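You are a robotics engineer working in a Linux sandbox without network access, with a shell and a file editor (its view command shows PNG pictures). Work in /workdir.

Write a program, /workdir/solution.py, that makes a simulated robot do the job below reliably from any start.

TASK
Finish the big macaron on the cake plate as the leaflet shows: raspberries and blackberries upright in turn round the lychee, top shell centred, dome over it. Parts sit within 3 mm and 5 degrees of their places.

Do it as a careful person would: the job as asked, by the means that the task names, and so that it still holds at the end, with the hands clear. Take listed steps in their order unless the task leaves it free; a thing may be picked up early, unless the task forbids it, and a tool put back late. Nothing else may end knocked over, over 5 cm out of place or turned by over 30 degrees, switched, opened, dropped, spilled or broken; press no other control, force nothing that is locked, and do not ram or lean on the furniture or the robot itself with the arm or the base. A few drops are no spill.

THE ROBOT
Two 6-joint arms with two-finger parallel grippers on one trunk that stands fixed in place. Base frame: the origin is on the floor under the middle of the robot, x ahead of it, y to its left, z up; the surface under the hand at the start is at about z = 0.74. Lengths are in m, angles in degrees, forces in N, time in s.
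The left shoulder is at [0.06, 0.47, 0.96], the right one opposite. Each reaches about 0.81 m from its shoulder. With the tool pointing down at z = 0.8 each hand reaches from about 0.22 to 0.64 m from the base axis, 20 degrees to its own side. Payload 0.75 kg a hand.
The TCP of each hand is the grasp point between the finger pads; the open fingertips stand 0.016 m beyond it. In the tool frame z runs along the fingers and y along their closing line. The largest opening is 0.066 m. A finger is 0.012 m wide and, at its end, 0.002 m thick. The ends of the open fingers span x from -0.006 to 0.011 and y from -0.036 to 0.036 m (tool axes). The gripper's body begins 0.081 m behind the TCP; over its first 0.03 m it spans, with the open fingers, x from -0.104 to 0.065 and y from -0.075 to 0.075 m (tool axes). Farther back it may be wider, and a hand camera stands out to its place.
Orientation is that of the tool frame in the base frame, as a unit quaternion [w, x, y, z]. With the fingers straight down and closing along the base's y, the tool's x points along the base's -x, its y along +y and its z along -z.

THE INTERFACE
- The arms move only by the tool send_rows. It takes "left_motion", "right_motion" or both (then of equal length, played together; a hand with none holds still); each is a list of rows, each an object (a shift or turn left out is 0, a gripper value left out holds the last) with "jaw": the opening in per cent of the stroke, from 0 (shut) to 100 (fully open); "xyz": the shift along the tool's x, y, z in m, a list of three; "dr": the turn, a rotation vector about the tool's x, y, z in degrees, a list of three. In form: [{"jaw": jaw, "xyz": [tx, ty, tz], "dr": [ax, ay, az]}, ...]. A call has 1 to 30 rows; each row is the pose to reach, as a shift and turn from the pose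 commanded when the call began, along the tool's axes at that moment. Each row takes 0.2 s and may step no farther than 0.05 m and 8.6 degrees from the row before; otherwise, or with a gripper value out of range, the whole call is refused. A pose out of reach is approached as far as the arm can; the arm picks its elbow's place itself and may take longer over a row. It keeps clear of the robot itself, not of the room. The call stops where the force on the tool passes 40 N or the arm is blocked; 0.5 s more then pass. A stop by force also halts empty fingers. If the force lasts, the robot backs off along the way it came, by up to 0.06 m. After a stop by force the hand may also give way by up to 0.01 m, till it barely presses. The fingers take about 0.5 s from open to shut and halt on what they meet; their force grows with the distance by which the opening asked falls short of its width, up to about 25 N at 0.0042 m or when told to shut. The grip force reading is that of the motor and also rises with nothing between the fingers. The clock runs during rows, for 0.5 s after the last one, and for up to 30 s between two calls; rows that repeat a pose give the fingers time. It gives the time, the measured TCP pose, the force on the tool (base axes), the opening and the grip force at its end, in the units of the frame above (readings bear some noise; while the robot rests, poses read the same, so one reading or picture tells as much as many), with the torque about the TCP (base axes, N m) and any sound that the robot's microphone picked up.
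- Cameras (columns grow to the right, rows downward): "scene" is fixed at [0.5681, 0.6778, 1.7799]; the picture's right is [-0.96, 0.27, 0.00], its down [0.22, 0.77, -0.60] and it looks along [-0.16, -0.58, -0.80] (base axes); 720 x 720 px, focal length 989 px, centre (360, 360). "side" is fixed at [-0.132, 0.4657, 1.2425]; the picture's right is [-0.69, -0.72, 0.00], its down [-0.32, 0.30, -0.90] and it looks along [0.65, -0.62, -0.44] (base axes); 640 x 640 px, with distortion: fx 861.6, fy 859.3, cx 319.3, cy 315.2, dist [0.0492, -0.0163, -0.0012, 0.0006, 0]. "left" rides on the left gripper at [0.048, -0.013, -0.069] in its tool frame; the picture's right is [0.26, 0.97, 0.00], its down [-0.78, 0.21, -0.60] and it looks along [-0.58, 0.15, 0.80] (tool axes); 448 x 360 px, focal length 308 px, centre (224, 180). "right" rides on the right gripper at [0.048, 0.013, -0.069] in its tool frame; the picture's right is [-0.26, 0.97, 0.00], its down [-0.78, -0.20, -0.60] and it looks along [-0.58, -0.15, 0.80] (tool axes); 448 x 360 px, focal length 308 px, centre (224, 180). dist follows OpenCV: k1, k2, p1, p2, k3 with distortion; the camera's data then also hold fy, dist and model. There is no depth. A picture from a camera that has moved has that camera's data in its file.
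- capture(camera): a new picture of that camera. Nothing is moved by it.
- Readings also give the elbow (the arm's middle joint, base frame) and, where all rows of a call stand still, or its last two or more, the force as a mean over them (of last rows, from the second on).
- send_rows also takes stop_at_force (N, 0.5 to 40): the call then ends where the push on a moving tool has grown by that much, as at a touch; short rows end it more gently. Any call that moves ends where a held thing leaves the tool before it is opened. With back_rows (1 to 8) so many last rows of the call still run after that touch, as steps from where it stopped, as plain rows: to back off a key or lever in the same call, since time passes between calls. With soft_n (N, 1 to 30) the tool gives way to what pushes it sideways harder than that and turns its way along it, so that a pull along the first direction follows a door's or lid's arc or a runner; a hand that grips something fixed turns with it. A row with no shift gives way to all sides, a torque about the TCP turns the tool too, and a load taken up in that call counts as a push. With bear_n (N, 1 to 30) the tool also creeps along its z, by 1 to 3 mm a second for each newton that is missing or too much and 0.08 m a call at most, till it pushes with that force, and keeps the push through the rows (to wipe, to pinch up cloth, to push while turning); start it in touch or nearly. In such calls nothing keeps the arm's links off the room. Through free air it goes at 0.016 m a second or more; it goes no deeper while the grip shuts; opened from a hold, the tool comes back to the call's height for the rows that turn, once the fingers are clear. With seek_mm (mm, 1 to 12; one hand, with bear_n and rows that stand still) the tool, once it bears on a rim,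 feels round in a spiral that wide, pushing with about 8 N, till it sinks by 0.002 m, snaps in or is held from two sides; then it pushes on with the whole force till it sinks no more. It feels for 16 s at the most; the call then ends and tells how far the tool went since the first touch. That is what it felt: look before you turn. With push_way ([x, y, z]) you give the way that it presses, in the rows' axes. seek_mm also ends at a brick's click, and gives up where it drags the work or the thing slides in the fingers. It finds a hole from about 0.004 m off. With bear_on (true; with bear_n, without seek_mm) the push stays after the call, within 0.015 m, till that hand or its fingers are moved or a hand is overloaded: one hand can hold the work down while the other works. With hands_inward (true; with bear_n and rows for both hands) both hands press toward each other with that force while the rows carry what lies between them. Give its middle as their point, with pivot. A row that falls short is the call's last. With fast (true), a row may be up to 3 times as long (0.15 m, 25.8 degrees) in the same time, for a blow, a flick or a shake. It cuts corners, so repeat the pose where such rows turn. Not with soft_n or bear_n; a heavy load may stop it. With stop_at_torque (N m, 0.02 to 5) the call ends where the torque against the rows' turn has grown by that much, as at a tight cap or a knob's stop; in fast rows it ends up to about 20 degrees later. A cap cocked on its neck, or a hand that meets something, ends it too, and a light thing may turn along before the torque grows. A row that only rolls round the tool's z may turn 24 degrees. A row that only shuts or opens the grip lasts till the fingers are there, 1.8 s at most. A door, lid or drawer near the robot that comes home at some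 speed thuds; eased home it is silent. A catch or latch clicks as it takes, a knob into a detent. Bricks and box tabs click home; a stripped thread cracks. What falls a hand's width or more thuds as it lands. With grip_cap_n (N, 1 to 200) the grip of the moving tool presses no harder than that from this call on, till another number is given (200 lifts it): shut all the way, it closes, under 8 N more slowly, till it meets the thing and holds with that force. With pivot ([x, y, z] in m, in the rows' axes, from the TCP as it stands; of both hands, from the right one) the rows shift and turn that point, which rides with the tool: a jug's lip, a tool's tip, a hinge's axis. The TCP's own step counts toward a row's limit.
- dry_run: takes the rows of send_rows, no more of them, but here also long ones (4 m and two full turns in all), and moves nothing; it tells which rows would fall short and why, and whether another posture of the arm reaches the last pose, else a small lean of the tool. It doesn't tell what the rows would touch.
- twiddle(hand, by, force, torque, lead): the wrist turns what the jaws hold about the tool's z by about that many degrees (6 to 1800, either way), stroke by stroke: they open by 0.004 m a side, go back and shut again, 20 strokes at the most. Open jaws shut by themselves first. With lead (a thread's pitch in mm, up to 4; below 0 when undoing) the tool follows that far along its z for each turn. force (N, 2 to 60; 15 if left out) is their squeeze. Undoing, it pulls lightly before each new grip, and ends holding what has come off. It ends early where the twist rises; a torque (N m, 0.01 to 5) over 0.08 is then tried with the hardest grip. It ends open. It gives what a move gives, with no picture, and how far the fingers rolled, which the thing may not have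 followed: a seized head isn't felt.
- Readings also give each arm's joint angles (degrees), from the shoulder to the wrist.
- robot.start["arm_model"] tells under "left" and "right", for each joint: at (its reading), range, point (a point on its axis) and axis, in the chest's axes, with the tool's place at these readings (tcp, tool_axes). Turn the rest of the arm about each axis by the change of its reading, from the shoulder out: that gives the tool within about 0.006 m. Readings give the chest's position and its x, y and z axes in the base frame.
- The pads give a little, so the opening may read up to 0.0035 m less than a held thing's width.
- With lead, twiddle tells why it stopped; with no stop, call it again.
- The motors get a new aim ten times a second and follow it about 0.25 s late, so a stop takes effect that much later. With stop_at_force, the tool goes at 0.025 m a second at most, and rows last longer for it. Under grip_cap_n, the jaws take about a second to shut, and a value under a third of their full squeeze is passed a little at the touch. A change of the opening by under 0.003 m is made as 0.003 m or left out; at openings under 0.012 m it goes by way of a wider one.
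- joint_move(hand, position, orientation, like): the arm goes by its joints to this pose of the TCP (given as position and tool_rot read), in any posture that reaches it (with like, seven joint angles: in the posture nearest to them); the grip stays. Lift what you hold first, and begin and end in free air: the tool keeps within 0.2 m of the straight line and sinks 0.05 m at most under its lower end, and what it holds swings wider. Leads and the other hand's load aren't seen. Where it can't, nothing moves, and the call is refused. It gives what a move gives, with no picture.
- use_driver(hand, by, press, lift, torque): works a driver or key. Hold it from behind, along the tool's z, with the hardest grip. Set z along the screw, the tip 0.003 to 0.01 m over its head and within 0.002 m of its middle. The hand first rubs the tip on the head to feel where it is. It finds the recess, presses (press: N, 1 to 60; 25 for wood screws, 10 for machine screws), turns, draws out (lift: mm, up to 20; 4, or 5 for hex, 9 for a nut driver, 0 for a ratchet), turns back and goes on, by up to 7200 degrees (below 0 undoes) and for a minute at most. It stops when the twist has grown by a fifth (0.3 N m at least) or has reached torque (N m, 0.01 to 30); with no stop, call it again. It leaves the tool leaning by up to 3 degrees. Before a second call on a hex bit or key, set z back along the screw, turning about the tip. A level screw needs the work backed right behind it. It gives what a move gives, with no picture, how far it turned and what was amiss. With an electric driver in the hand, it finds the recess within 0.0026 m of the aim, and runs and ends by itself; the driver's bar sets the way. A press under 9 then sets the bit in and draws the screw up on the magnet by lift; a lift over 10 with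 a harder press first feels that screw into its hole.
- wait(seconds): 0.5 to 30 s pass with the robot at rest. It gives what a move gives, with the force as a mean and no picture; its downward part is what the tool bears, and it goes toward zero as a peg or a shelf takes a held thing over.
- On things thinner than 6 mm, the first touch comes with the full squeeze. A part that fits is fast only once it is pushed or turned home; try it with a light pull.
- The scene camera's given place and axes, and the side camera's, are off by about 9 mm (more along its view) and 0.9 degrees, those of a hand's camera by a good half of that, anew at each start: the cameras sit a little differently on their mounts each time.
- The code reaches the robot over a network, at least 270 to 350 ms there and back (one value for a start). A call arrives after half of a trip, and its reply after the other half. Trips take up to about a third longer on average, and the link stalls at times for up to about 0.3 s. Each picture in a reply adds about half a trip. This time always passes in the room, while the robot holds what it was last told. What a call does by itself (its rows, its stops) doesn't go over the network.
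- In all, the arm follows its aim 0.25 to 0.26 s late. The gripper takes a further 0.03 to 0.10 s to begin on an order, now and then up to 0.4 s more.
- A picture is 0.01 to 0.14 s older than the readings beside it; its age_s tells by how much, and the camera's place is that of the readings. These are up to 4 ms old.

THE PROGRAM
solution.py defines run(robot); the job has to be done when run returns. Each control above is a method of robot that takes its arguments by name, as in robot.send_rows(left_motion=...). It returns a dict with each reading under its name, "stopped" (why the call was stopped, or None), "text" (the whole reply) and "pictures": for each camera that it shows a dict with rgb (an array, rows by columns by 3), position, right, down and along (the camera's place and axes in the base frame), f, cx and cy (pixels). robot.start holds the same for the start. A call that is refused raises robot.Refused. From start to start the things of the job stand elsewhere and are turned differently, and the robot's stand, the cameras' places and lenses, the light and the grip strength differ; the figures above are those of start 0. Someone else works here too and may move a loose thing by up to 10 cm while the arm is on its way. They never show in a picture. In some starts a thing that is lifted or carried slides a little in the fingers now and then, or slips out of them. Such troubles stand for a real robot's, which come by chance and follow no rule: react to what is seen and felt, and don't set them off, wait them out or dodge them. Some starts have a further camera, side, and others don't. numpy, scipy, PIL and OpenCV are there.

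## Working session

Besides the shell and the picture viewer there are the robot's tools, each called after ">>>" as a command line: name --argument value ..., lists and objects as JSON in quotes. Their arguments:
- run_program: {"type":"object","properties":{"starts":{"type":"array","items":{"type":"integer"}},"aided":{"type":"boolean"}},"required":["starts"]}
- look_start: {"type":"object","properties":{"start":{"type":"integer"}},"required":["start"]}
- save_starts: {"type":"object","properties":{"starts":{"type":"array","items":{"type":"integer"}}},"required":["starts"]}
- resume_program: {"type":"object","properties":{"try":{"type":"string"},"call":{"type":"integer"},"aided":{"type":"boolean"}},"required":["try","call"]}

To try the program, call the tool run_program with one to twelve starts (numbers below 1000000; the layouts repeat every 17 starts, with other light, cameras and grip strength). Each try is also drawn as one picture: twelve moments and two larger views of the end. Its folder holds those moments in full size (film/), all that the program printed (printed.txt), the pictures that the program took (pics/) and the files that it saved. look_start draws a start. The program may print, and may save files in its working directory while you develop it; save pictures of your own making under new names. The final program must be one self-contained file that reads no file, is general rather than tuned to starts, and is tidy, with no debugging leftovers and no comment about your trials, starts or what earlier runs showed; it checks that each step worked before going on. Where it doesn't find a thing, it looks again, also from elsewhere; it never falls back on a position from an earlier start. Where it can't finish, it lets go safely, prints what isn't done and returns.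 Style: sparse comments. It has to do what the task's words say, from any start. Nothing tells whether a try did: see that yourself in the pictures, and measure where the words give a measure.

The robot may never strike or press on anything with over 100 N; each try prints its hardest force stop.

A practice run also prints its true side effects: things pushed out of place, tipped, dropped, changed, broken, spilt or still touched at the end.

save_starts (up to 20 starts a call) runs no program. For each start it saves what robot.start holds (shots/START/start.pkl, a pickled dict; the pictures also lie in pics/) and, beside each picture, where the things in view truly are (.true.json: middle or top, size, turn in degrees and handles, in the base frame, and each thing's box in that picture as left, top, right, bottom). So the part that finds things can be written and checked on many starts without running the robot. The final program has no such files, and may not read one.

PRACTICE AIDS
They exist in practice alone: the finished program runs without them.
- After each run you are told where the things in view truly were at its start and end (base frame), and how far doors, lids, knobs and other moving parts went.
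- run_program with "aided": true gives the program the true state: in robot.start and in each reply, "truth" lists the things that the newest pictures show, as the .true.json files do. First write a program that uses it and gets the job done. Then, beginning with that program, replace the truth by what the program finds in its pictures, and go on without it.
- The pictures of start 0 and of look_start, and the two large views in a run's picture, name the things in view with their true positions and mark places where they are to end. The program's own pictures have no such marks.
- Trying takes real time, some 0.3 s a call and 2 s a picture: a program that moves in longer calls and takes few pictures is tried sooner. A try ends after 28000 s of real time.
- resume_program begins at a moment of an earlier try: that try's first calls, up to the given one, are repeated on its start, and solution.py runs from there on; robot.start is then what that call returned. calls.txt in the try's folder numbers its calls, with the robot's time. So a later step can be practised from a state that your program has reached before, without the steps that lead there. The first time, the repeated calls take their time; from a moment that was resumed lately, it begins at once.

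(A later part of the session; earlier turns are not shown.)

>>> run_program --starts '[23,25,31,32,33,37,40,42]' --aided true

```text
start 23: the program ran to its end; ended at 1030 s after 441 calls; force stops 0; side effects: none; picture: runs/016_start23/film.png
truly, at the start (base frame, m): cake plate middle [0.554, -0.094, 0.757], turned 127.0 degrees; raspberry middle [0.468, 0.219, 0.754], turned -94.0 degrees; blackberry middle [0.512, 0.114, 0.754], turned -44.0 degrees; raspberry middle [0.465, 0.168, 0.754], turned 6.0 degrees; blackberry middle [0.57, 0.212, 0.754], turned 56.0 degrees; raspberry middle [0.461, 0.117, 0.754], turned 106.0 degrees; blackberry middle [0.566, 0.161, 0.754], turned 156.0 degrees; raspberry middle [0.519, 0.215, 0.754], turned -154.0 degrees; blackberry middle [0.563, 0.11, 0.754], turned -104.0 degrees; peeled lychee middle [0.515, 0.164, 0.753], turned -94.0 degrees; rose topped shell middle [0.332, -0.272, 0.76], turned 152.0 degrees; cake dome middle [0.587, -0.368, 0.798], turned 69.0 degrees; shell saucer middle [0.339, -0.204, 0.742], turned -86.0 degrees; fruit dish middle [0.515, 0.164, 0.745], turned -94.0 degrees
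truly, at the end (base frame, m): cake plate middle [0.554, -0.094, 0.757], turned 127.0 degrees; raspberry middle [0.528, -0.113, 0.78], turned -95.0 degrees; blackberry middle [0.557, -0.061, 0.78], turned -82.0 degrees; raspberry middle [0.573, -0.119, 0.78], turned 5.0 degrees; blackberry middle [0.585, -0.099, 0.78], turned 37.0 degrees; raspberry middle [0.579, -0.074, 0.78], turned 111.0 degrees; blackberry middle [0.523, -0.089, 0.78], turned 165.0 degrees; raspberry middle [0.534, -0.068, 0.78], turned 150.0 degrees; blackberry middle [0.549, -0.125, 0.78], turned -174.0 degrees; peeled lychee middle [0.553, -0.094, 0.779], turned -151.0 degrees; rose topped shell middle [0.554, -0.093, 0.807], turned 131.0 degrees; cake dome middle [0.554, -0.093, 0.808], turned 95.0 degrees; green macaron box middle [0.375, -0.605, 0.762], turned -2.0 degrees; pink macaron box middle [0.375, -0.688, 0.762], turned 1.0 degrees; address label middle [0.555, -0.65, 0.815], turned -90.0 degrees; shell saucer middle [0.339, -0.204, 0.742], turned -86.0 degrees
The macaron is finished and under its dome.

calls 441 pics 156 time 1029.5

start 25: the program ran to its end; ended at 722 s after 351 calls; force stops 0; side effects: none; picture: runs/016_start25/film.png
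truly, at the start (base frame, m): cake plate middle [0.469, -0.158, 0.757], turned 90.0 degrees; raspberry middle [0.431, 0.098, 0.754], turned -99.0 degrees; blackberry middle [0.466, -0.011, 0.754], turned -49.0 degrees; raspberry middle [0.423, 0.047, 0.754], turned 1.0 degrees; blackberry middle [0.532, 0.083, 0.754], turned 51.0 degrees; raspberry middle [0.416, -0.003, 0.754], turned 101.0 degrees; blackberry middle [0.524, 0.032, 0.754], turned 151.0 degrees; raspberry middle [0.481, 0.09, 0.754], turned -159.0 degrees; blackberry middle [0.517, -0.018, 0.754], turned -109.0 degrees; peeled lychee middle [0.474, 0.04, 0.753], turned -99.0 degrees; rose topped shell middle [0.286, -0.337, 0.76], turned -114.0 degrees; cake dome middle [0.5, -0.355, 0.798], turned -102.0 degrees; fruit dish middle [0.474, 0.04, 0.745], turned -99.0 degrees; shell saucer middle [0.308, -0.346, 0.742], turned -87.0 degrees
truly, at the end (base frame, m): cake plate middle [0.469, -0.158, 0.757], turned 90.0 degrees; raspberry middle [0.492, -0.135, 0.78], turned -137.0 degrees; blackberry middle [0.468, -0.19, 0.78], turned -81.0 degrees; raspberry middle [0.491, -0.181, 0.78], turned -19.0 degrees; blackberry middle [0.438, -0.157, 0.78], turned 56.0 degrees; raspberry middle [0.446, -0.136, 0.78], turned 89.0 degrees; blackberry middle [0.501, -0.159, 0.78], turned 171.0 degrees; raspberry middle [0.447, -0.181, 0.78], turned 173.0 degrees; blackberry middle [0.469, -0.126, 0.78], turned -132.0 degrees; peeled lychee middle [0.467, -0.159, 0.779], turned -107.0 degrees; rose topped shell middle [0.468, -0.158, 0.807], turned -106.0 degrees; cake dome middle [0.469, -0.159, 0.808], turned -79.0 degrees; shell saucer middle [0.308, -0.346, 0.742], turned -87.0 degrees; green macaron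 box middle [0.325, -0.705, 0.762], turned -2.0 degrees; address label middle [0.505, -0.75, 0.815], turned -90.0 degrees; pink macaron box middle [0.325, -0.788, 0.762], turned 1.0 degrees
The macaron is finished and under its dome.

calls 351 pics 125 time 721.9

start 31: the program ran to its end; ended at 617 s after 290 calls; force stops 0; side effects: none; picture: runs/016_start31/film.png
truly, at the start (base frame, m): cake plate middle [0.416, 0.042, 0.757], turned -29.0 degrees; raspberry middle [0.41, 0.322, 0.754], turned -97.0 degrees; blackberry middle [0.448, 0.214, 0.754], turned -47.0 degrees; raspberry middle [0.404, 0.272, 0.754], turned 3.0 degrees; blackberry middle [0.511, 0.309, 0.754], turned 53.0 degrees; raspberry middle [0.397, 0.221, 0.754], turned 103.0 degrees; blackberry middle [0.505, 0.258, 0.754], turned 153.0 degrees; raspberry middle [0.461, 0.316, 0.754], turned -157.0 degrees; blackberry middle [0.498, 0.208, 0.754], turned -107.0 degrees; peeled lychee middle [0.454, 0.265, 0.753], turned -97.0 degrees; rose topped shell middle [0.388, -0.235, 0.759], turned 178.0 degrees; cake dome middle [0.566, -0.26, 0.798], turned -1.0 degrees; shell saucer middle [0.393, -0.162, 0.742], turned -113.0 degrees; fruit dish middle [0.454, 0.265, 0.745], turned -97.0 degrees; leaflet middle [0.763, 0.119, 0.873], turned -85.0 degrees
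truly, at the end (base frame, m): cake plate middle [0.416, 0.042, 0.757], turned -29.0 degrees; raspberry middle [0.388, 0.058, 0.78], turned -126.0 degrees; blackberry middle [0.384, 0.033, 0.78], turned -73.0 degrees; raspberry middle [0.431, 0.07, 0.78], turned -14.0 degrees; blackberry middle [0.446, 0.051, 0.78], turned 14.0 degrees; raspberry middle [0.4, 0.014, 0.78], turned 86.0 degrees; blackberry middle [0.407, 0.072, 0.78], turned 178.0 degrees; raspberry middle [0.444, 0.026, 0.78], turned 175.0 degrees; blackberry middle [0.424, 0.01, 0.78], turned -81.0 degrees; peeled lychee middle [0.417, 0.042, 0.779], turned -102.0 degrees; rose topped shell middle [0.415, 0.041, 0.807], turned -162.0 degrees; cake dome middle [0.417, 0.042, 0.808], turned 31.0 degrees; green macaron box middle [0.375, -0.505, 0.762], turned -2.0 degrees; pink macaron box middle [0.375, -0.588, 0.762], turned 1.0 degrees; address label middle [0.555, -0.55, 0.815], turned -90.0 degrees; fruit dish middle [0.454, 0.265, 0.745], turned -97.0 degrees
The macaron is finished and under its dome.

calls 290 pics 107 time 617.0

start 32: the program ran to its end; ended at 817 s after 363 calls; force stops 0; side effects: none; picture: runs/016_start32/film.png
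truly, at the start (base frame, m): cake plate middle [0.549, -0.144, 0.757], turned 156.0 degrees; raspberry middle [0.376, 0.163, 0.754], turned -104.0 degrees; blackberry middle [0.4, 0.052, 0.754], turned -54.0 degrees; raspberry middle [0.363, 0.114, 0.754], turned -4.0 degrees; blackberry middle [0.475, 0.138, 0.754], turned 46.0 degrees; raspberry middle [0.351, 0.064, 0.754], turned 96.0 degrees; blackberry middle [0.462, 0.089, 0.754], turned 146.0 degrees; raspberry middle [0.425, 0.151, 0.754], turned -164.0 degrees; blackberry middle [0.45, 0.039, 0.754], turned -114.0 degrees; peeled lychee middle [0.413, 0.101, 0.753], turned -104.0 degrees; rose topped shell middle [0.37, -0.437, 0.757], turned -154.0 degrees; cake dome middle [0.544, -0.363, 0.798], turned 112.0 degrees; fruit dish middle [0.413, 0.101, 0.745], turned -104.0 degrees; shell saucer middle [0.37, -0.295, 0.742], turned -90.0 degrees
truly, at the end (base frame, m): cake plate middle [0.549, -0.144, 0.757], turned 156.0 degrees; raspberry middle [0.579, -0.133, 0.78], turned -144.0 degrees; blackberry middle [0.52, -0.132, 0.78], turned -56.0 degrees; raspberry middle [0.537, -0.114, 0.78], turned -30.0 degrees; blackberry middle [0.536, -0.172, 0.78], turned -42.0 degrees; raspberry middle [0.52, -0.155, 0.78], turned 68.0 degrees; blackberry middle [0.562, -0.115, 0.78], turned 85.0 degrees; raspberry middle [0.561, -0.174, 0.78], turned 151.0 degrees; blackberry middle [0.578, -0.156, 0.78], turned -117.0 degrees; peeled lychee middle [0.547, -0.144, 0.779], turned -142.0 degrees; rose topped shell middle [0.549, -0.144, 0.807], turned -127.0 degrees; cake dome middle [0.55, -0.145, 0.808], turned 134.0 degrees; shell saucer middle [0.37, -0.295, 0.742], turned -90.0 degrees; green macaron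 box middle [0.375, -0.655, 0.762], turned -2.0 degrees; pink macaron box middle [0.375, -0.738, 0.762], turned 1.0 degrees; address label middle [0.555, -0.7, 0.815], turned -90.0 degrees
The macaron is finished and under its dome.

calls 363 pics 130 time 817.2

start 33: the program ran to its end; ended at 767 s after 347 calls; force stops 0; side effects: none; picture: runs/016_start33/film.png
truly, at the start (base frame, m): cake plate middle [0.496, -0.071, 0.757], turned 105.0 degrees; raspberry middle [0.347, 0.19, 0.754], turned -78.0 degrees; blackberry middle [0.417, 0.1, 0.754], turned -28.0 degrees; raspberry middle [0.357, 0.14, 0.754], turned 22.0 degrees; blackberry middle [0.447, 0.21, 0.754], turned 72.0 degrees; raspberry middle [0.367, 0.09, 0.754], turned 122.0 degrees; blackberry middle [0.457, 0.16, 0.754], turned 172.0 degrees; raspberry middle [0.397, 0.2, 0.754], turned -138.0 degrees; blackberry middle [0.467, 0.11, 0.754], turned -88.0 degrees; peeled lychee middle [0.407, 0.15, 0.753], turned -78.0 degrees; rose topped shell middle [0.278, -0.093, 0.76], turned -2.0 degrees; cake dome middle [0.409, -0.331, 0.798], turned -175.0 degrees; fruit dish middle [0.407, 0.15, 0.745], turned -78.0 degrees; shell saucer middle [0.319, -0.152, 0.742], turned -93.0 degrees
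truly, at the end (base frame, m): cake plate middle [0.496, -0.071, 0.757], turned 105.0 degrees; raspberry middle [0.524, -0.087, 0.78], turned -107.0 degrees; blackberry middle [0.487, -0.039, 0.78], turned -59.0 degrees; raspberry middle [0.512, -0.044, 0.78], turned 1.0 degrees; blackberry middle [0.505, -0.102, 0.78], turned 21.0 degrees; raspberry middle [0.48, -0.098, 0.78], turned 102.0 degrees; blackberry middle [0.527, -0.063, 0.78], turned -169.0 degrees; raspberry middle [0.469, -0.055, 0.78], turned -110.0 degrees; blackberry middle [0.465, -0.079, 0.78], turned -89.0 degrees; peeled lychee middle [0.494, -0.072, 0.779], turned -94.0 degrees; rose topped shell middle [0.495, -0.071, 0.807], turned -20.0 degrees; cake dome middle [0.497, -0.07, 0.808], turned -155.0 degrees; green macaron box middle [0.325, -0.555, 0.762], turned -2.0 degrees; address label middle [0.505, -0.6, 0.815], turned -90.0 degrees; pink macaron box middle [0.325, -0.638, 0.762], turned 1.0 degrees; label feeder middle [0.531, -0.6, 0.777], turned -90.0 degrees
The macaron is finished and under its dome.

calls 347 pics 127 time 766.9

start 37: the program ran to its end; ended at 824 s after 353 calls; force stops 0; side effects: none; picture: runs/016_start37/film.png
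truly, at the start (base frame, m): cake plate middle [0.246, -0.101, 0.757], turned 180.0 degrees; raspberry middle [0.385, 0.117, 0.754], turned -91.0 degrees; blackberry middle [0.434, 0.014, 0.754], turned -41.0 degrees; raspberry middle [0.384, 0.066, 0.754], turned 9.0 degrees; blackberry middle [0.486, 0.115, 0.754], turned 59.0 degrees; raspberry middle [0.383, 0.015, 0.754], turned 109.0 degrees; blackberry middle [0.486, 0.064, 0.754], turned 159.0 degrees; raspberry middle [0.436, 0.116, 0.754], turned -151.0 degrees; blackberry middle [0.485, 0.013, 0.754], turned -101.0 degrees; peeled lychee middle [0.435, 0.065, 0.753], turned -91.0 degrees; rose topped shell middle [0.436, -0.195, 0.757], turned 150.0 degrees; cake dome middle [0.404, -0.417, 0.798], turned -118.0 degrees; fruit dish middle [0.435, 0.065, 0.745], turned -91.0 degrees; shell saucer middle [0.27, -0.295, 0.742], turned -90.0 degrees; leaflet middle [0.647, -0.176, 0.873], turned -89.0 degrees
truly, at the end (base frame, m): cake plate middle [0.246, -0.101, 0.757], turned 180.0 degrees; raspberry middle [0.223, -0.125, 0.78], turned -6.0 degrees; blackberry middle [0.276, -0.102, 0.78], turned -23.0 degrees; raspberry middle [0.268, -0.077, 0.78], turned -9.0 degrees; blackberry middle [0.247, -0.068, 0.78], turned 94.0 degrees; raspberry middle [0.268, -0.124, 0.78], turned 111.0 degrees; blackberry middle [0.245, -0.132, 0.78], turned 104.0 degrees; raspberry middle [0.224, -0.079, 0.78], turned 97.0 degrees; blackberry middle [0.214, -0.1, 0.78], turned 165.0 degrees; peeled lychee middle [0.246, -0.102, 0.779], turned -171.0 degrees; rose topped shell middle [0.245, -0.102, 0.807], turned 176.0 degrees; cake dome middle [0.246, -0.101, 0.808], turned -64.0 degrees; shell saucer middle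 [0.27, -0.295, 0.742], turned -90.0 degrees; green macaron box middle [0.275, -0.655, 0.762], turned -2.0 degrees; address label middle [0.455, -0.7, 0.815], turned -90.0 degrees; label feeder middle [0.481, -0.7, 0.777], turned -90.0 degrees
The macaron is finished and under its dome.
[132 308s] TROUBLE the raspberry isn't where it was
calls 353 pics 123 time 823.8

start 40: the program ran to its end; ended at 1144 s after 403 calls; force stops 0; side effects: none; picture: runs/016_start40/film.png
truly, at the start (base frame, m): cake plate middle [0.554, -0.093, 0.757], turned 128.0 degrees; raspberry middle [0.468, 0.219, 0.754], turned -94.0 degrees; blackberry middle [0.512, 0.114, 0.754], turned -44.0 degrees; raspberry middle [0.464, 0.168, 0.754], turned 6.0 degrees; blackberry middle [0.57, 0.212, 0.754], turned 56.0 degrees; raspberry middle [0.461, 0.117, 0.754], turned 106.0 degrees; blackberry middle [0.566, 0.161, 0.754], turned 156.0 degrees; raspberry middle [0.519, 0.215, 0.754], turned -154.0 degrees; blackberry middle [0.563, 0.11, 0.754], turned -104.0 degrees; peeled lychee middle [0.515, 0.165, 0.753], turned -94.0 degrees; rose topped shell middle [0.332, -0.272, 0.76], turned 152.0 degrees; cake dome middle [0.587, -0.368, 0.798], turned 69.0 degrees; fruit dish middle [0.515, 0.165, 0.745], turned -94.0 degrees; shell saucer middle [0.339, -0.204, 0.742], turned -86.0 degrees
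truly, at the end (base frame, m): cake plate middle [0.496, -0.077, 0.757], turned 134.0 degrees; raspberry middle [0.468, 0.219, 0.754], turned -94.0 degrees; blackberry middle [0.512, 0.114, 0.754], turned -44.0 degrees; raspberry middle [0.473, -0.099, 0.78], turned -46.0 degrees; blackberry middle [0.57, 0.212, 0.754], turned 56.0 degrees; raspberry middle [0.474, -0.054, 0.78], turned 78.0 degrees; blackberry middle [0.566, 0.161, 0.754], turned 156.0 degrees; raspberry middle [0.519, -0.055, 0.78], turned 149.0 degrees; blackberry middle [0.563, 0.11, 0.754], turned -104.0 degrees; peeled lychee middle [0.515, 0.165, 0.753], turned -94.0 degrees; rose topped shell middle [0.332, -0.272, 0.76], turned 152.0 degrees; cake dome middle [0.587, -0.368, 0.798], turned 69.0 degrees; green macaron box middle [0.375, -0.605, 0.762], turned -2.0 degrees; pink macaron box middle [0.375, -0.688, 0.762], turned 1.0 degrees; address label middle [0.555, -0.65, 0.815], turned -90.0 degrees; shell saucer middle [0.339, -0.204, 0.742], turned -86.0 degrees
Not done: raspberry, blackberry, lychee, top shell, dome (the left arm can't reach [0.458 0.228 0.766]).
[130 321s] TROUBLE the left arm can't reach [0.458 0.228 0.766]|[160 411s] TROUBLE the left arm can't reach [0.457 0.228 0.766]|[190 502s] TROUBLE the left arm can't reach [0.458 0.228 0.766]|[220 593s] TROUBLE the left arm can't reach [0.457 0.228 0.766]|[250 682s] TROUBLE the left arm can't reach [0.458 0.228 0.766]|[280 772s] TROUBLE the left arm can't reach [0.457 0.228 0.766]|[310 862s] TROUBLE the left arm can't reach [0.458 0.228 0.766]|[340 952s] TROUBLE the left arm can't reach [0.457 0.228 0.766]|[370 1042s] TROUBLE the left arm can't reach [0.457 0.229 0.766]|[400 1132s] TROUBLE the
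calls 403 pics 152 time 1143.5

start 42: the program ran to its end; ended at 725 s after 331 calls; force stops 0; side effects: none; picture: runs/016_start42/film.png
truly, at the start (base frame, m): cake plate middle [0.469, -0.158, 0.757], turned 90.0 degrees; raspberry middle [0.431, 0.098, 0.754], turned -99.0 degrees; blackberry middle [0.466, -0.011, 0.754], turned -49.0 degrees; raspberry middle [0.423, 0.047, 0.754], turned 1.0 degrees; blackberry middle [0.532, 0.083, 0.754], turned 51.0 degrees; raspberry middle [0.416, -0.003, 0.754], turned 101.0 degrees; blackberry middle [0.524, 0.032, 0.754], turned 151.0 degrees; raspberry middle [0.481, 0.09, 0.754], turned -159.0 degrees; blackberry middle [0.517, -0.018, 0.754], turned -109.0 degrees; peeled lychee middle [0.474, 0.04, 0.753], turned -99.0 degrees; rose topped shell middle [0.286, -0.337, 0.76], turned -114.0 degrees; cake dome middle [0.5, -0.355, 0.798], turned -102.0 degrees; shell saucer middle [0.308, -0.346, 0.742], turned -87.0 degrees; fruit dish middle [0.474, 0.04, 0.745], turned -99.0 degrees; leaflet middle [0.749, -0.209, 0.873], turned -95.0 degrees
truly, at the end (base frame, m): cake plate middle [0.469, -0.158, 0.757], turned 90.0 degrees; raspberry middle [0.492, -0.181, 0.78], turned -92.0 degrees; blackberry middle [0.468, -0.191, 0.78], turned -82.0 degrees; raspberry middle [0.491, -0.136, 0.78], turned -16.0 degrees; blackberry middle [0.436, -0.159, 0.78], turned 60.0 degrees; raspberry middle [0.446, -0.136, 0.78], turned 85.0 degrees; blackberry middle [0.501, -0.159, 0.78], turned 174.0 degrees; raspberry middle [0.445, -0.181, 0.78], turned -137.0 degrees; blackberry middle [0.468, -0.126, 0.78], turned -137.0 degrees; peeled lychee middle [0.469, -0.158, 0.779],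 turned -107.0 degrees; rose topped shell middle [0.468, -0.158, 0.807], turned -106.0 degrees; cake dome middle [0.47, -0.158, 0.808], turned -80.0 degrees; shell saucer middle [0.308, -0.346, 0.742], turned -87.0 degrees; green macaron box middle [0.325, -0.705, 0.762], turned -2.0 degrees; address label middle [0.505, -0.75, 0.815], turned -90.0 degrees; pink macaron box middle [0.325, -0.788, 0.762], turned 1.0 degrees
The macaron is finished and under its dome.
[128 297s] TROUBLE the raspberry isn't where it was
calls 331 pics 126 time 724.5
```

```bash
cd /workdir; ls; wc -l src/*; ls dev; ls runs | tail -20; cat mk.sh
```

```text
__pycache__
dev
mk.sh
pics
runs
shots
solution.py
src
start0
  131 src/a_kin.py
  106 src/b_things.py
  203 src/c_vision.py
  121 src/c_x_berry.py
  299 src/d_arm.py
  234 src/e_table.py
  197 src/f_plan.py
  426 src/g_job.py
 1717 total
berrydata.py
ctl0.py
dbg.py
e1.py
e2.py
edit.py
ev.py
explib.py
kin.py
moved.py
near.py
off.py
p1.py
p10.py
p11.py
p12.py
p2.py
p3.py
p4.py
p5.py
p6.py
p7.py
p8.py
p9.py
push.py
rel.py
relstat.py
sheet.py
snap.py
vis0.py
x1.py
x2.py
x3.py
x4.py
015_start18
015_start19
015_start21
015_start22
015_start23
015_start24
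015_start25
015_start26
015_start27
015_start28
015_start29
015_start30
016_start23
016_start25
016_start31
016_start32
016_start33
016_start37
016_start40
016_start42
#!/bin/bash
cd /workdir
if [ $# -eq 0 ]; then cat src/[a-z]_*.py | grep -v '^ *dbg(' > solution.py; else cat src/[a-z]_*.py "$@" > solution.py; fi
python3 -m py_compile solution.py
```

```bash
cd /workdir; cat src/a_kin.py src/b_things.py
```

```text
"""Finishes the berry macaron: berries, lychee, top shell and dome, guided by the hand cameras."""
import copy
import functools
import itertools
from collections import namedtuple

import cv2
import numpy as np
from scipy.ndimage import map_coordinates
from scipy.optimize import least_squares
from scipy.spatial.transform import Rotation

rad = np.radians
norm = np.linalg.norm
MM = 1e-3
UP = np.array([0.0, 0.0, 1.0])
JOINTS = [0, 1, 3, 4, 5, 6]


def turn(vector):
    return cv2.Rodrigues(np.asarray(vector, float))[0]


def turn_of(matrix):
    return cv2.Rodrigues(np.asarray(matrix, float))[0].ravel()


def tidy(matrix):
    u, _, v = np.linalg.svd(np.asarray(matrix, float))
    return u @ v


def wrap(value, period=360.0):
    return (value + period / 2) % period - period / 2


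def ring(n, phase=0.0):
    a = phase + np.arange(n) * 2 * np.pi / n
    return np.stack([np.cos(a), np.sin(a), 0 * a], 1)


def at(xy, z):
    return np.array([xy[0], xy[1], z])


def gap(a, b):
    return float(np.hypot(a[0] - b[0], a[1] - b[1]))


def bearing(vector):
    return float(np.degrees(np.arctan2(vector[1], vector[0])))


def angle(a, b):
    """Degrees between two unit vectors."""
    return float(np.degrees(np.arccos(np.clip(a @ b, -1, 1))))


def facing(yaw, tilt=0.0):
    """Tool axes with a level closing line; the fingertips lean towards yaw by tilt."""
    return turn([0, 0, rad(yaw)]) @ turn([0, -rad(tilt), 0]) @ np.diag([-1.0, 1.0, -1.0])


class Chain:
    """Kinematics of one arm."""

    def __init__(self, start, side):
        model = start["arm_model"][side]
        origin, axes = np.array(start["chest position"]), np.array(start["chest axes"]).T
        self.home = rad(model["at"])[JOINTS]
        self.limits = rad(model["range"])[JOINTS]
        self.points = np.array(model["point"])[JOINTS] @ axes.T + origin
        self.axes = np.array(model["axis"])[JOINTS] @ axes.T
        self.axes /= norm(self.axes, axis=1)[:, None]
        self.p = axes @ np.array(model["tcp"]) + origin
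        self.R = tidy(axes @ np.array(model["tool_axes"]).T)
        self.shoulder = self.points[1]

    def frames(self, q):
        R, t, points, axes = np.eye(3), np.zeros(3), [], []
        for point, axis, change in zip(self.points, self.axes, q - self.home):
            points.append(R @ point + t)
            axes.append(R @ axis)
            R = R @ turn(axis * change)
            t = points[-1] - R @ point
        return R @ self.p + t, R @ self.R, np.array(points), np.array(axes)

    def pose(self, q):
        return self.frames(q)[:2]

    def jacobian(self, q):
        p, R, points, axes = self.frames(q)
        return p, R, np.vstack([np.cross(axes, p - points).T, axes.T])

    def seed(self, p, R):
        """Closed-form joint angles with the elbow up, or None out of reach."""
        elbow, wrist = self.points[2], self.points[4]
        was, now = wrist - self.shoulder, p + R @ self.R.T @ (wrist - self.p) - self.shoulder
        a, b = norm(elbow - self.shoulder), norm(wrist - elbow)
        if not abs(a - b) + 0.02 < norm(now) < a + b - 0.002:
            return None

        def angles(w):
            d = norm(w)
            return np.array([rad(bearing(w)) * np.sign(self.axes[0, 2]),
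                             -np.arcsin(w[2] / d) - np.arccos((a * a + d * d - b * b) / (2 * a * d)),
                             -np.arccos((a * a + b * b - d * d) / (2 * a * b))])

        q = self.home.copy()
        q[:3] += wrap(angles(now) - angles(was), 2 * np.pi)
        axes = self.frames(q)[3]
        along, across = axes[3] * np.sign(self.axes[3] @ (wrist - elbow)), axes[4]
        below = np.cross(across, along)
        q[3] -= np.arctan2(R[:, 2] @ across, R[:, 2] @ below) * np.sign(np.cross(across, below) @ axes[3])
        q[4] = np.arccos(np.clip(R[:, 2] @ along, -1, 1))
        _, reached, _, axes = self.frames(q)
        q[5] = wrap(q[5] + turn_of(R @ reached.T) @ axes[5], 2 * np.pi)
        return q

    def solve(self, p, R, q):
        q = q.copy()
        for _ in range(30):
            pp, RR, J = self.jacobian(q)
            error = np.r_[p - pp, turn_of(R @ RR.T)]
            if np.abs(error).max() < 2e-5:
                return q
            step = np.linalg.solve(J.T @ J + 1e-7 * np.eye(6), J.T @ error)
            q += step / max(1.0, np.abs(step).max() / 0.3)
        return None


TABLE = 0.740
DISH_FLOOR = TABLE + 0.004
TRUNK_FRONT, TRUNK_TOP = 0.168, 0.87
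WELL_RING, WELL_FLOOR, CREAM_TOP = 0.03205, 0.030, 0.035
STROKE, PAD_X, TIP_Z = 0.066, 0.0033, 0.0167


def lathe(profile, n=48):
    """Surface points of a round thing from (radius, height) pairs in mm."""
    profile = np.array(profile, float)
    return (ring(n) * profile[:, :1, None] + UP * profile[:, 1:, None]).reshape(-1, 3) * MM


def ramp(value, low, high):
    return np.clip((value - low) / (high - low), 0, 1)


class Outline:
    """A convex outline, sampled at count points, with the picture channels that may rise across it and by how much."""

    def __init__(self, points, count, **rises):
        self.points, self.count, self.rises = points, count, rises


class Grip:
    """How a part is held, in mm: its width, the fingertips' height on it, how deep it sits between the pads, how
    much wider the jaws go to let go, and how high above its place it arrives and is let go. The force is in N."""

    def __init__(self, *sizes, force):
        self.width, self.low, self.depth, self.release, self.hover, self.drop = np.array(sizes) * MM
        self.force = force

    def base(self, tilt):
        """Where the base of the upright part lies in the tool frame."""
        height = self.low + 0.005 * abs(np.sin(rad(tilt))) + self.depth * np.cos(rad(tilt))
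        return np.array([PAD_X, 0, TIP_Z - self.depth]) - facing(0, tilt)[2] * height


class Kind:
    """A sort of part. solids are (radius, top, rounding) in mm, the gripped one first;
    blob and middle are the radius and height of the patch that has its colour."""

    def __init__(self, name, solids, blob, middle, colour, outlines, grip=None, yaws=(0,)):
        self.name, self.colour, self.outlines, self.grip, self.yaws = name, colour, outlines, grip, yaws
        self.solids, self.blob, self.middle = np.array(solids) * MM, blob * MM, middle * MM
        self.radius, self.height = self.solids[:, :2].max(0)
        radius, top, rounding = solids[-1]
        self.hull = lathe([(radius, 0), (radius, top - rounding), (radius - rounding, top), (radius / 2, 0)], 24)


class Thing:
    """A part on the map: p is the point of the floor under its centre, R its turn about that centre."""

    def __init__(self, kind, p, R=np.eye(3)):
        self.kind, self.p, self.R = kind, p, R

    def centre(self):
        return self.p + UP * self.kind.middle

    def base(self):
        return self.centre() - self.R[:, 2] * self.kind.middle

    def points(self):
        return self.kind.outlines[0].points @ self.R.T + self.base()

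    def lean(self):
        return angle(self.R[:, 2], UP)


BERRY_SHAPE = lathe([(6.7, 0.4), (7.9, 2), (8.6, 3.6), (9.0, 5), (9.3, 8), (9.14, 10.8), (8.65, 13.3),
                     (7.85, 15.5), (6.75, 17.4), (5.4, 18.9), (3.8, 20.1), (1.5, 20.9)], 32)
LYCHEE_SHAPE = lathe([(10.3, 0.4), (11.8, 2.3), (12.7, 4.2), (13.3, 6), (13.7, 9.5), (13.4, 11.6),
                      (12.5, 13.8), (11.0, 16), (9.1, 18), (7.5, 19)], 32)
SHELL_SHAPE = lathe([(45.5, 0.5), (45.9, 4), (45, 8), (39, 11.5), (30, 14)], 72)
ROSE_SHAPE = lathe([(11.9, 17), (13.15, 22), (13.8, 28), (9.2, 33)])
KNOB_SHAPE = lathe([(10.6, 92.2), (11.6, 103), (11.6, 114), (10.35, 116)])
DISH_SHAPE = np.vstack([lathe([(14, 11), (13, 2)], 32) + corner for corner in ring(4, np.pi / 4) * 0.1004])
WELLS = ring(8) * WELL_RING
BERRY_GRIP = Grip(18.2, 4.8, 3, 7, 28, 1.5, force=4)

RASPBERRY = Kind("raspberry", [(9.4, 21, 9)], 9.5, 10, lambda v: ramp(v.rg, 0.4, 0.7),
                 [Outline(BERRY_SHAPE, 48, green=0.13)], BERRY_GRIP)
BLACKBERRY = Kind("blackberry", [(9.4, 21, 9)], 9.5, 10,
                  lambda v: ramp(v.green, 0.75, 0.5) * ramp(v.rg, 0.3, 0.12) * ramp(v.gb, -0.08, -0.2),
                  [Outline(BERRY_SHAPE, 48, green=0.13)], BERRY_GRIP)
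LYCHEE = Kind("lychee", [(13.7, 19, 8)], 13.7, 10,
              lambda v: ramp(v.gb, -0.31, -0.22) * ramp(v.rg, -0.05, -0.11) * ramp(v.green, 0.6, 0.9),
              [Outline(LYCHEE_SHAPE, 48, cool=0.022, warm=0.1)], Grip(26.5, 5.5, 3, 5, 28, 1.5, force=4))
SHELL = Kind("top shell", [(14, 33, 4), (46, 16, 8)], 46, 8, lambda v: ramp(v.rg - v.gb, 0.33, 0.5),
             [Outline(SHELL_SHAPE, 72, unpink=0.06), Outline(ROSE_SHAPE, 40, unred=0.1)],
             Grip(26, 19, 6, 12, 20, 3, force=5))
DOME = Kind("dome", [(12, 116, 2), (66, 93, 40)], 12, 107, lambda v: ramp(v.gb, 0.12, 0.35),
            [Outline(KNOB_SHAPE, 48, cool=0.08)], Grip(22.5, 100, 7, 14, 88, 2.2, force=22))
PLATE = Kind("cake plate", [(45.5, 35, 0), (60, 17, 0), (78, 10, 0)], 78, 12,
             lambda v: ramp(v.gb, -0.07, -0.16) * ramp(v.green, 0.4, 0.6),
             [Outline(lathe([(78.05, 10.2), (77.9, 5.1)], 120), 96, warm=0.06)])
DISH = Kind("fruit dish", [(85, 4, 0)], 90, 5, PLATE.colour, [Outline(DISH_SHAPE, 96, warm=0.06)],
            yaws=range(0, 90, 15))
BERRIES = (RASPBERRY, BLACKBERRY)
FRUIT = BERRIES + (LYCHEE,)
LYCHEE_ON_CREAM = Outline(LYCHEE_SHAPE, 64, dark=0.3)
CREAM_EDGE = Outline(lathe([(44.4, 35), (44.4, 30.8)], 96), 64, cool=0.025)
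WELL_EDGES = ([Outline(lathe([(11.1, 35)], 32) + well, 20, light=0.04) for well in WELLS]
              + [Outline(lathe([(15.7, 35)], 32), 28, light=0.04)])
```

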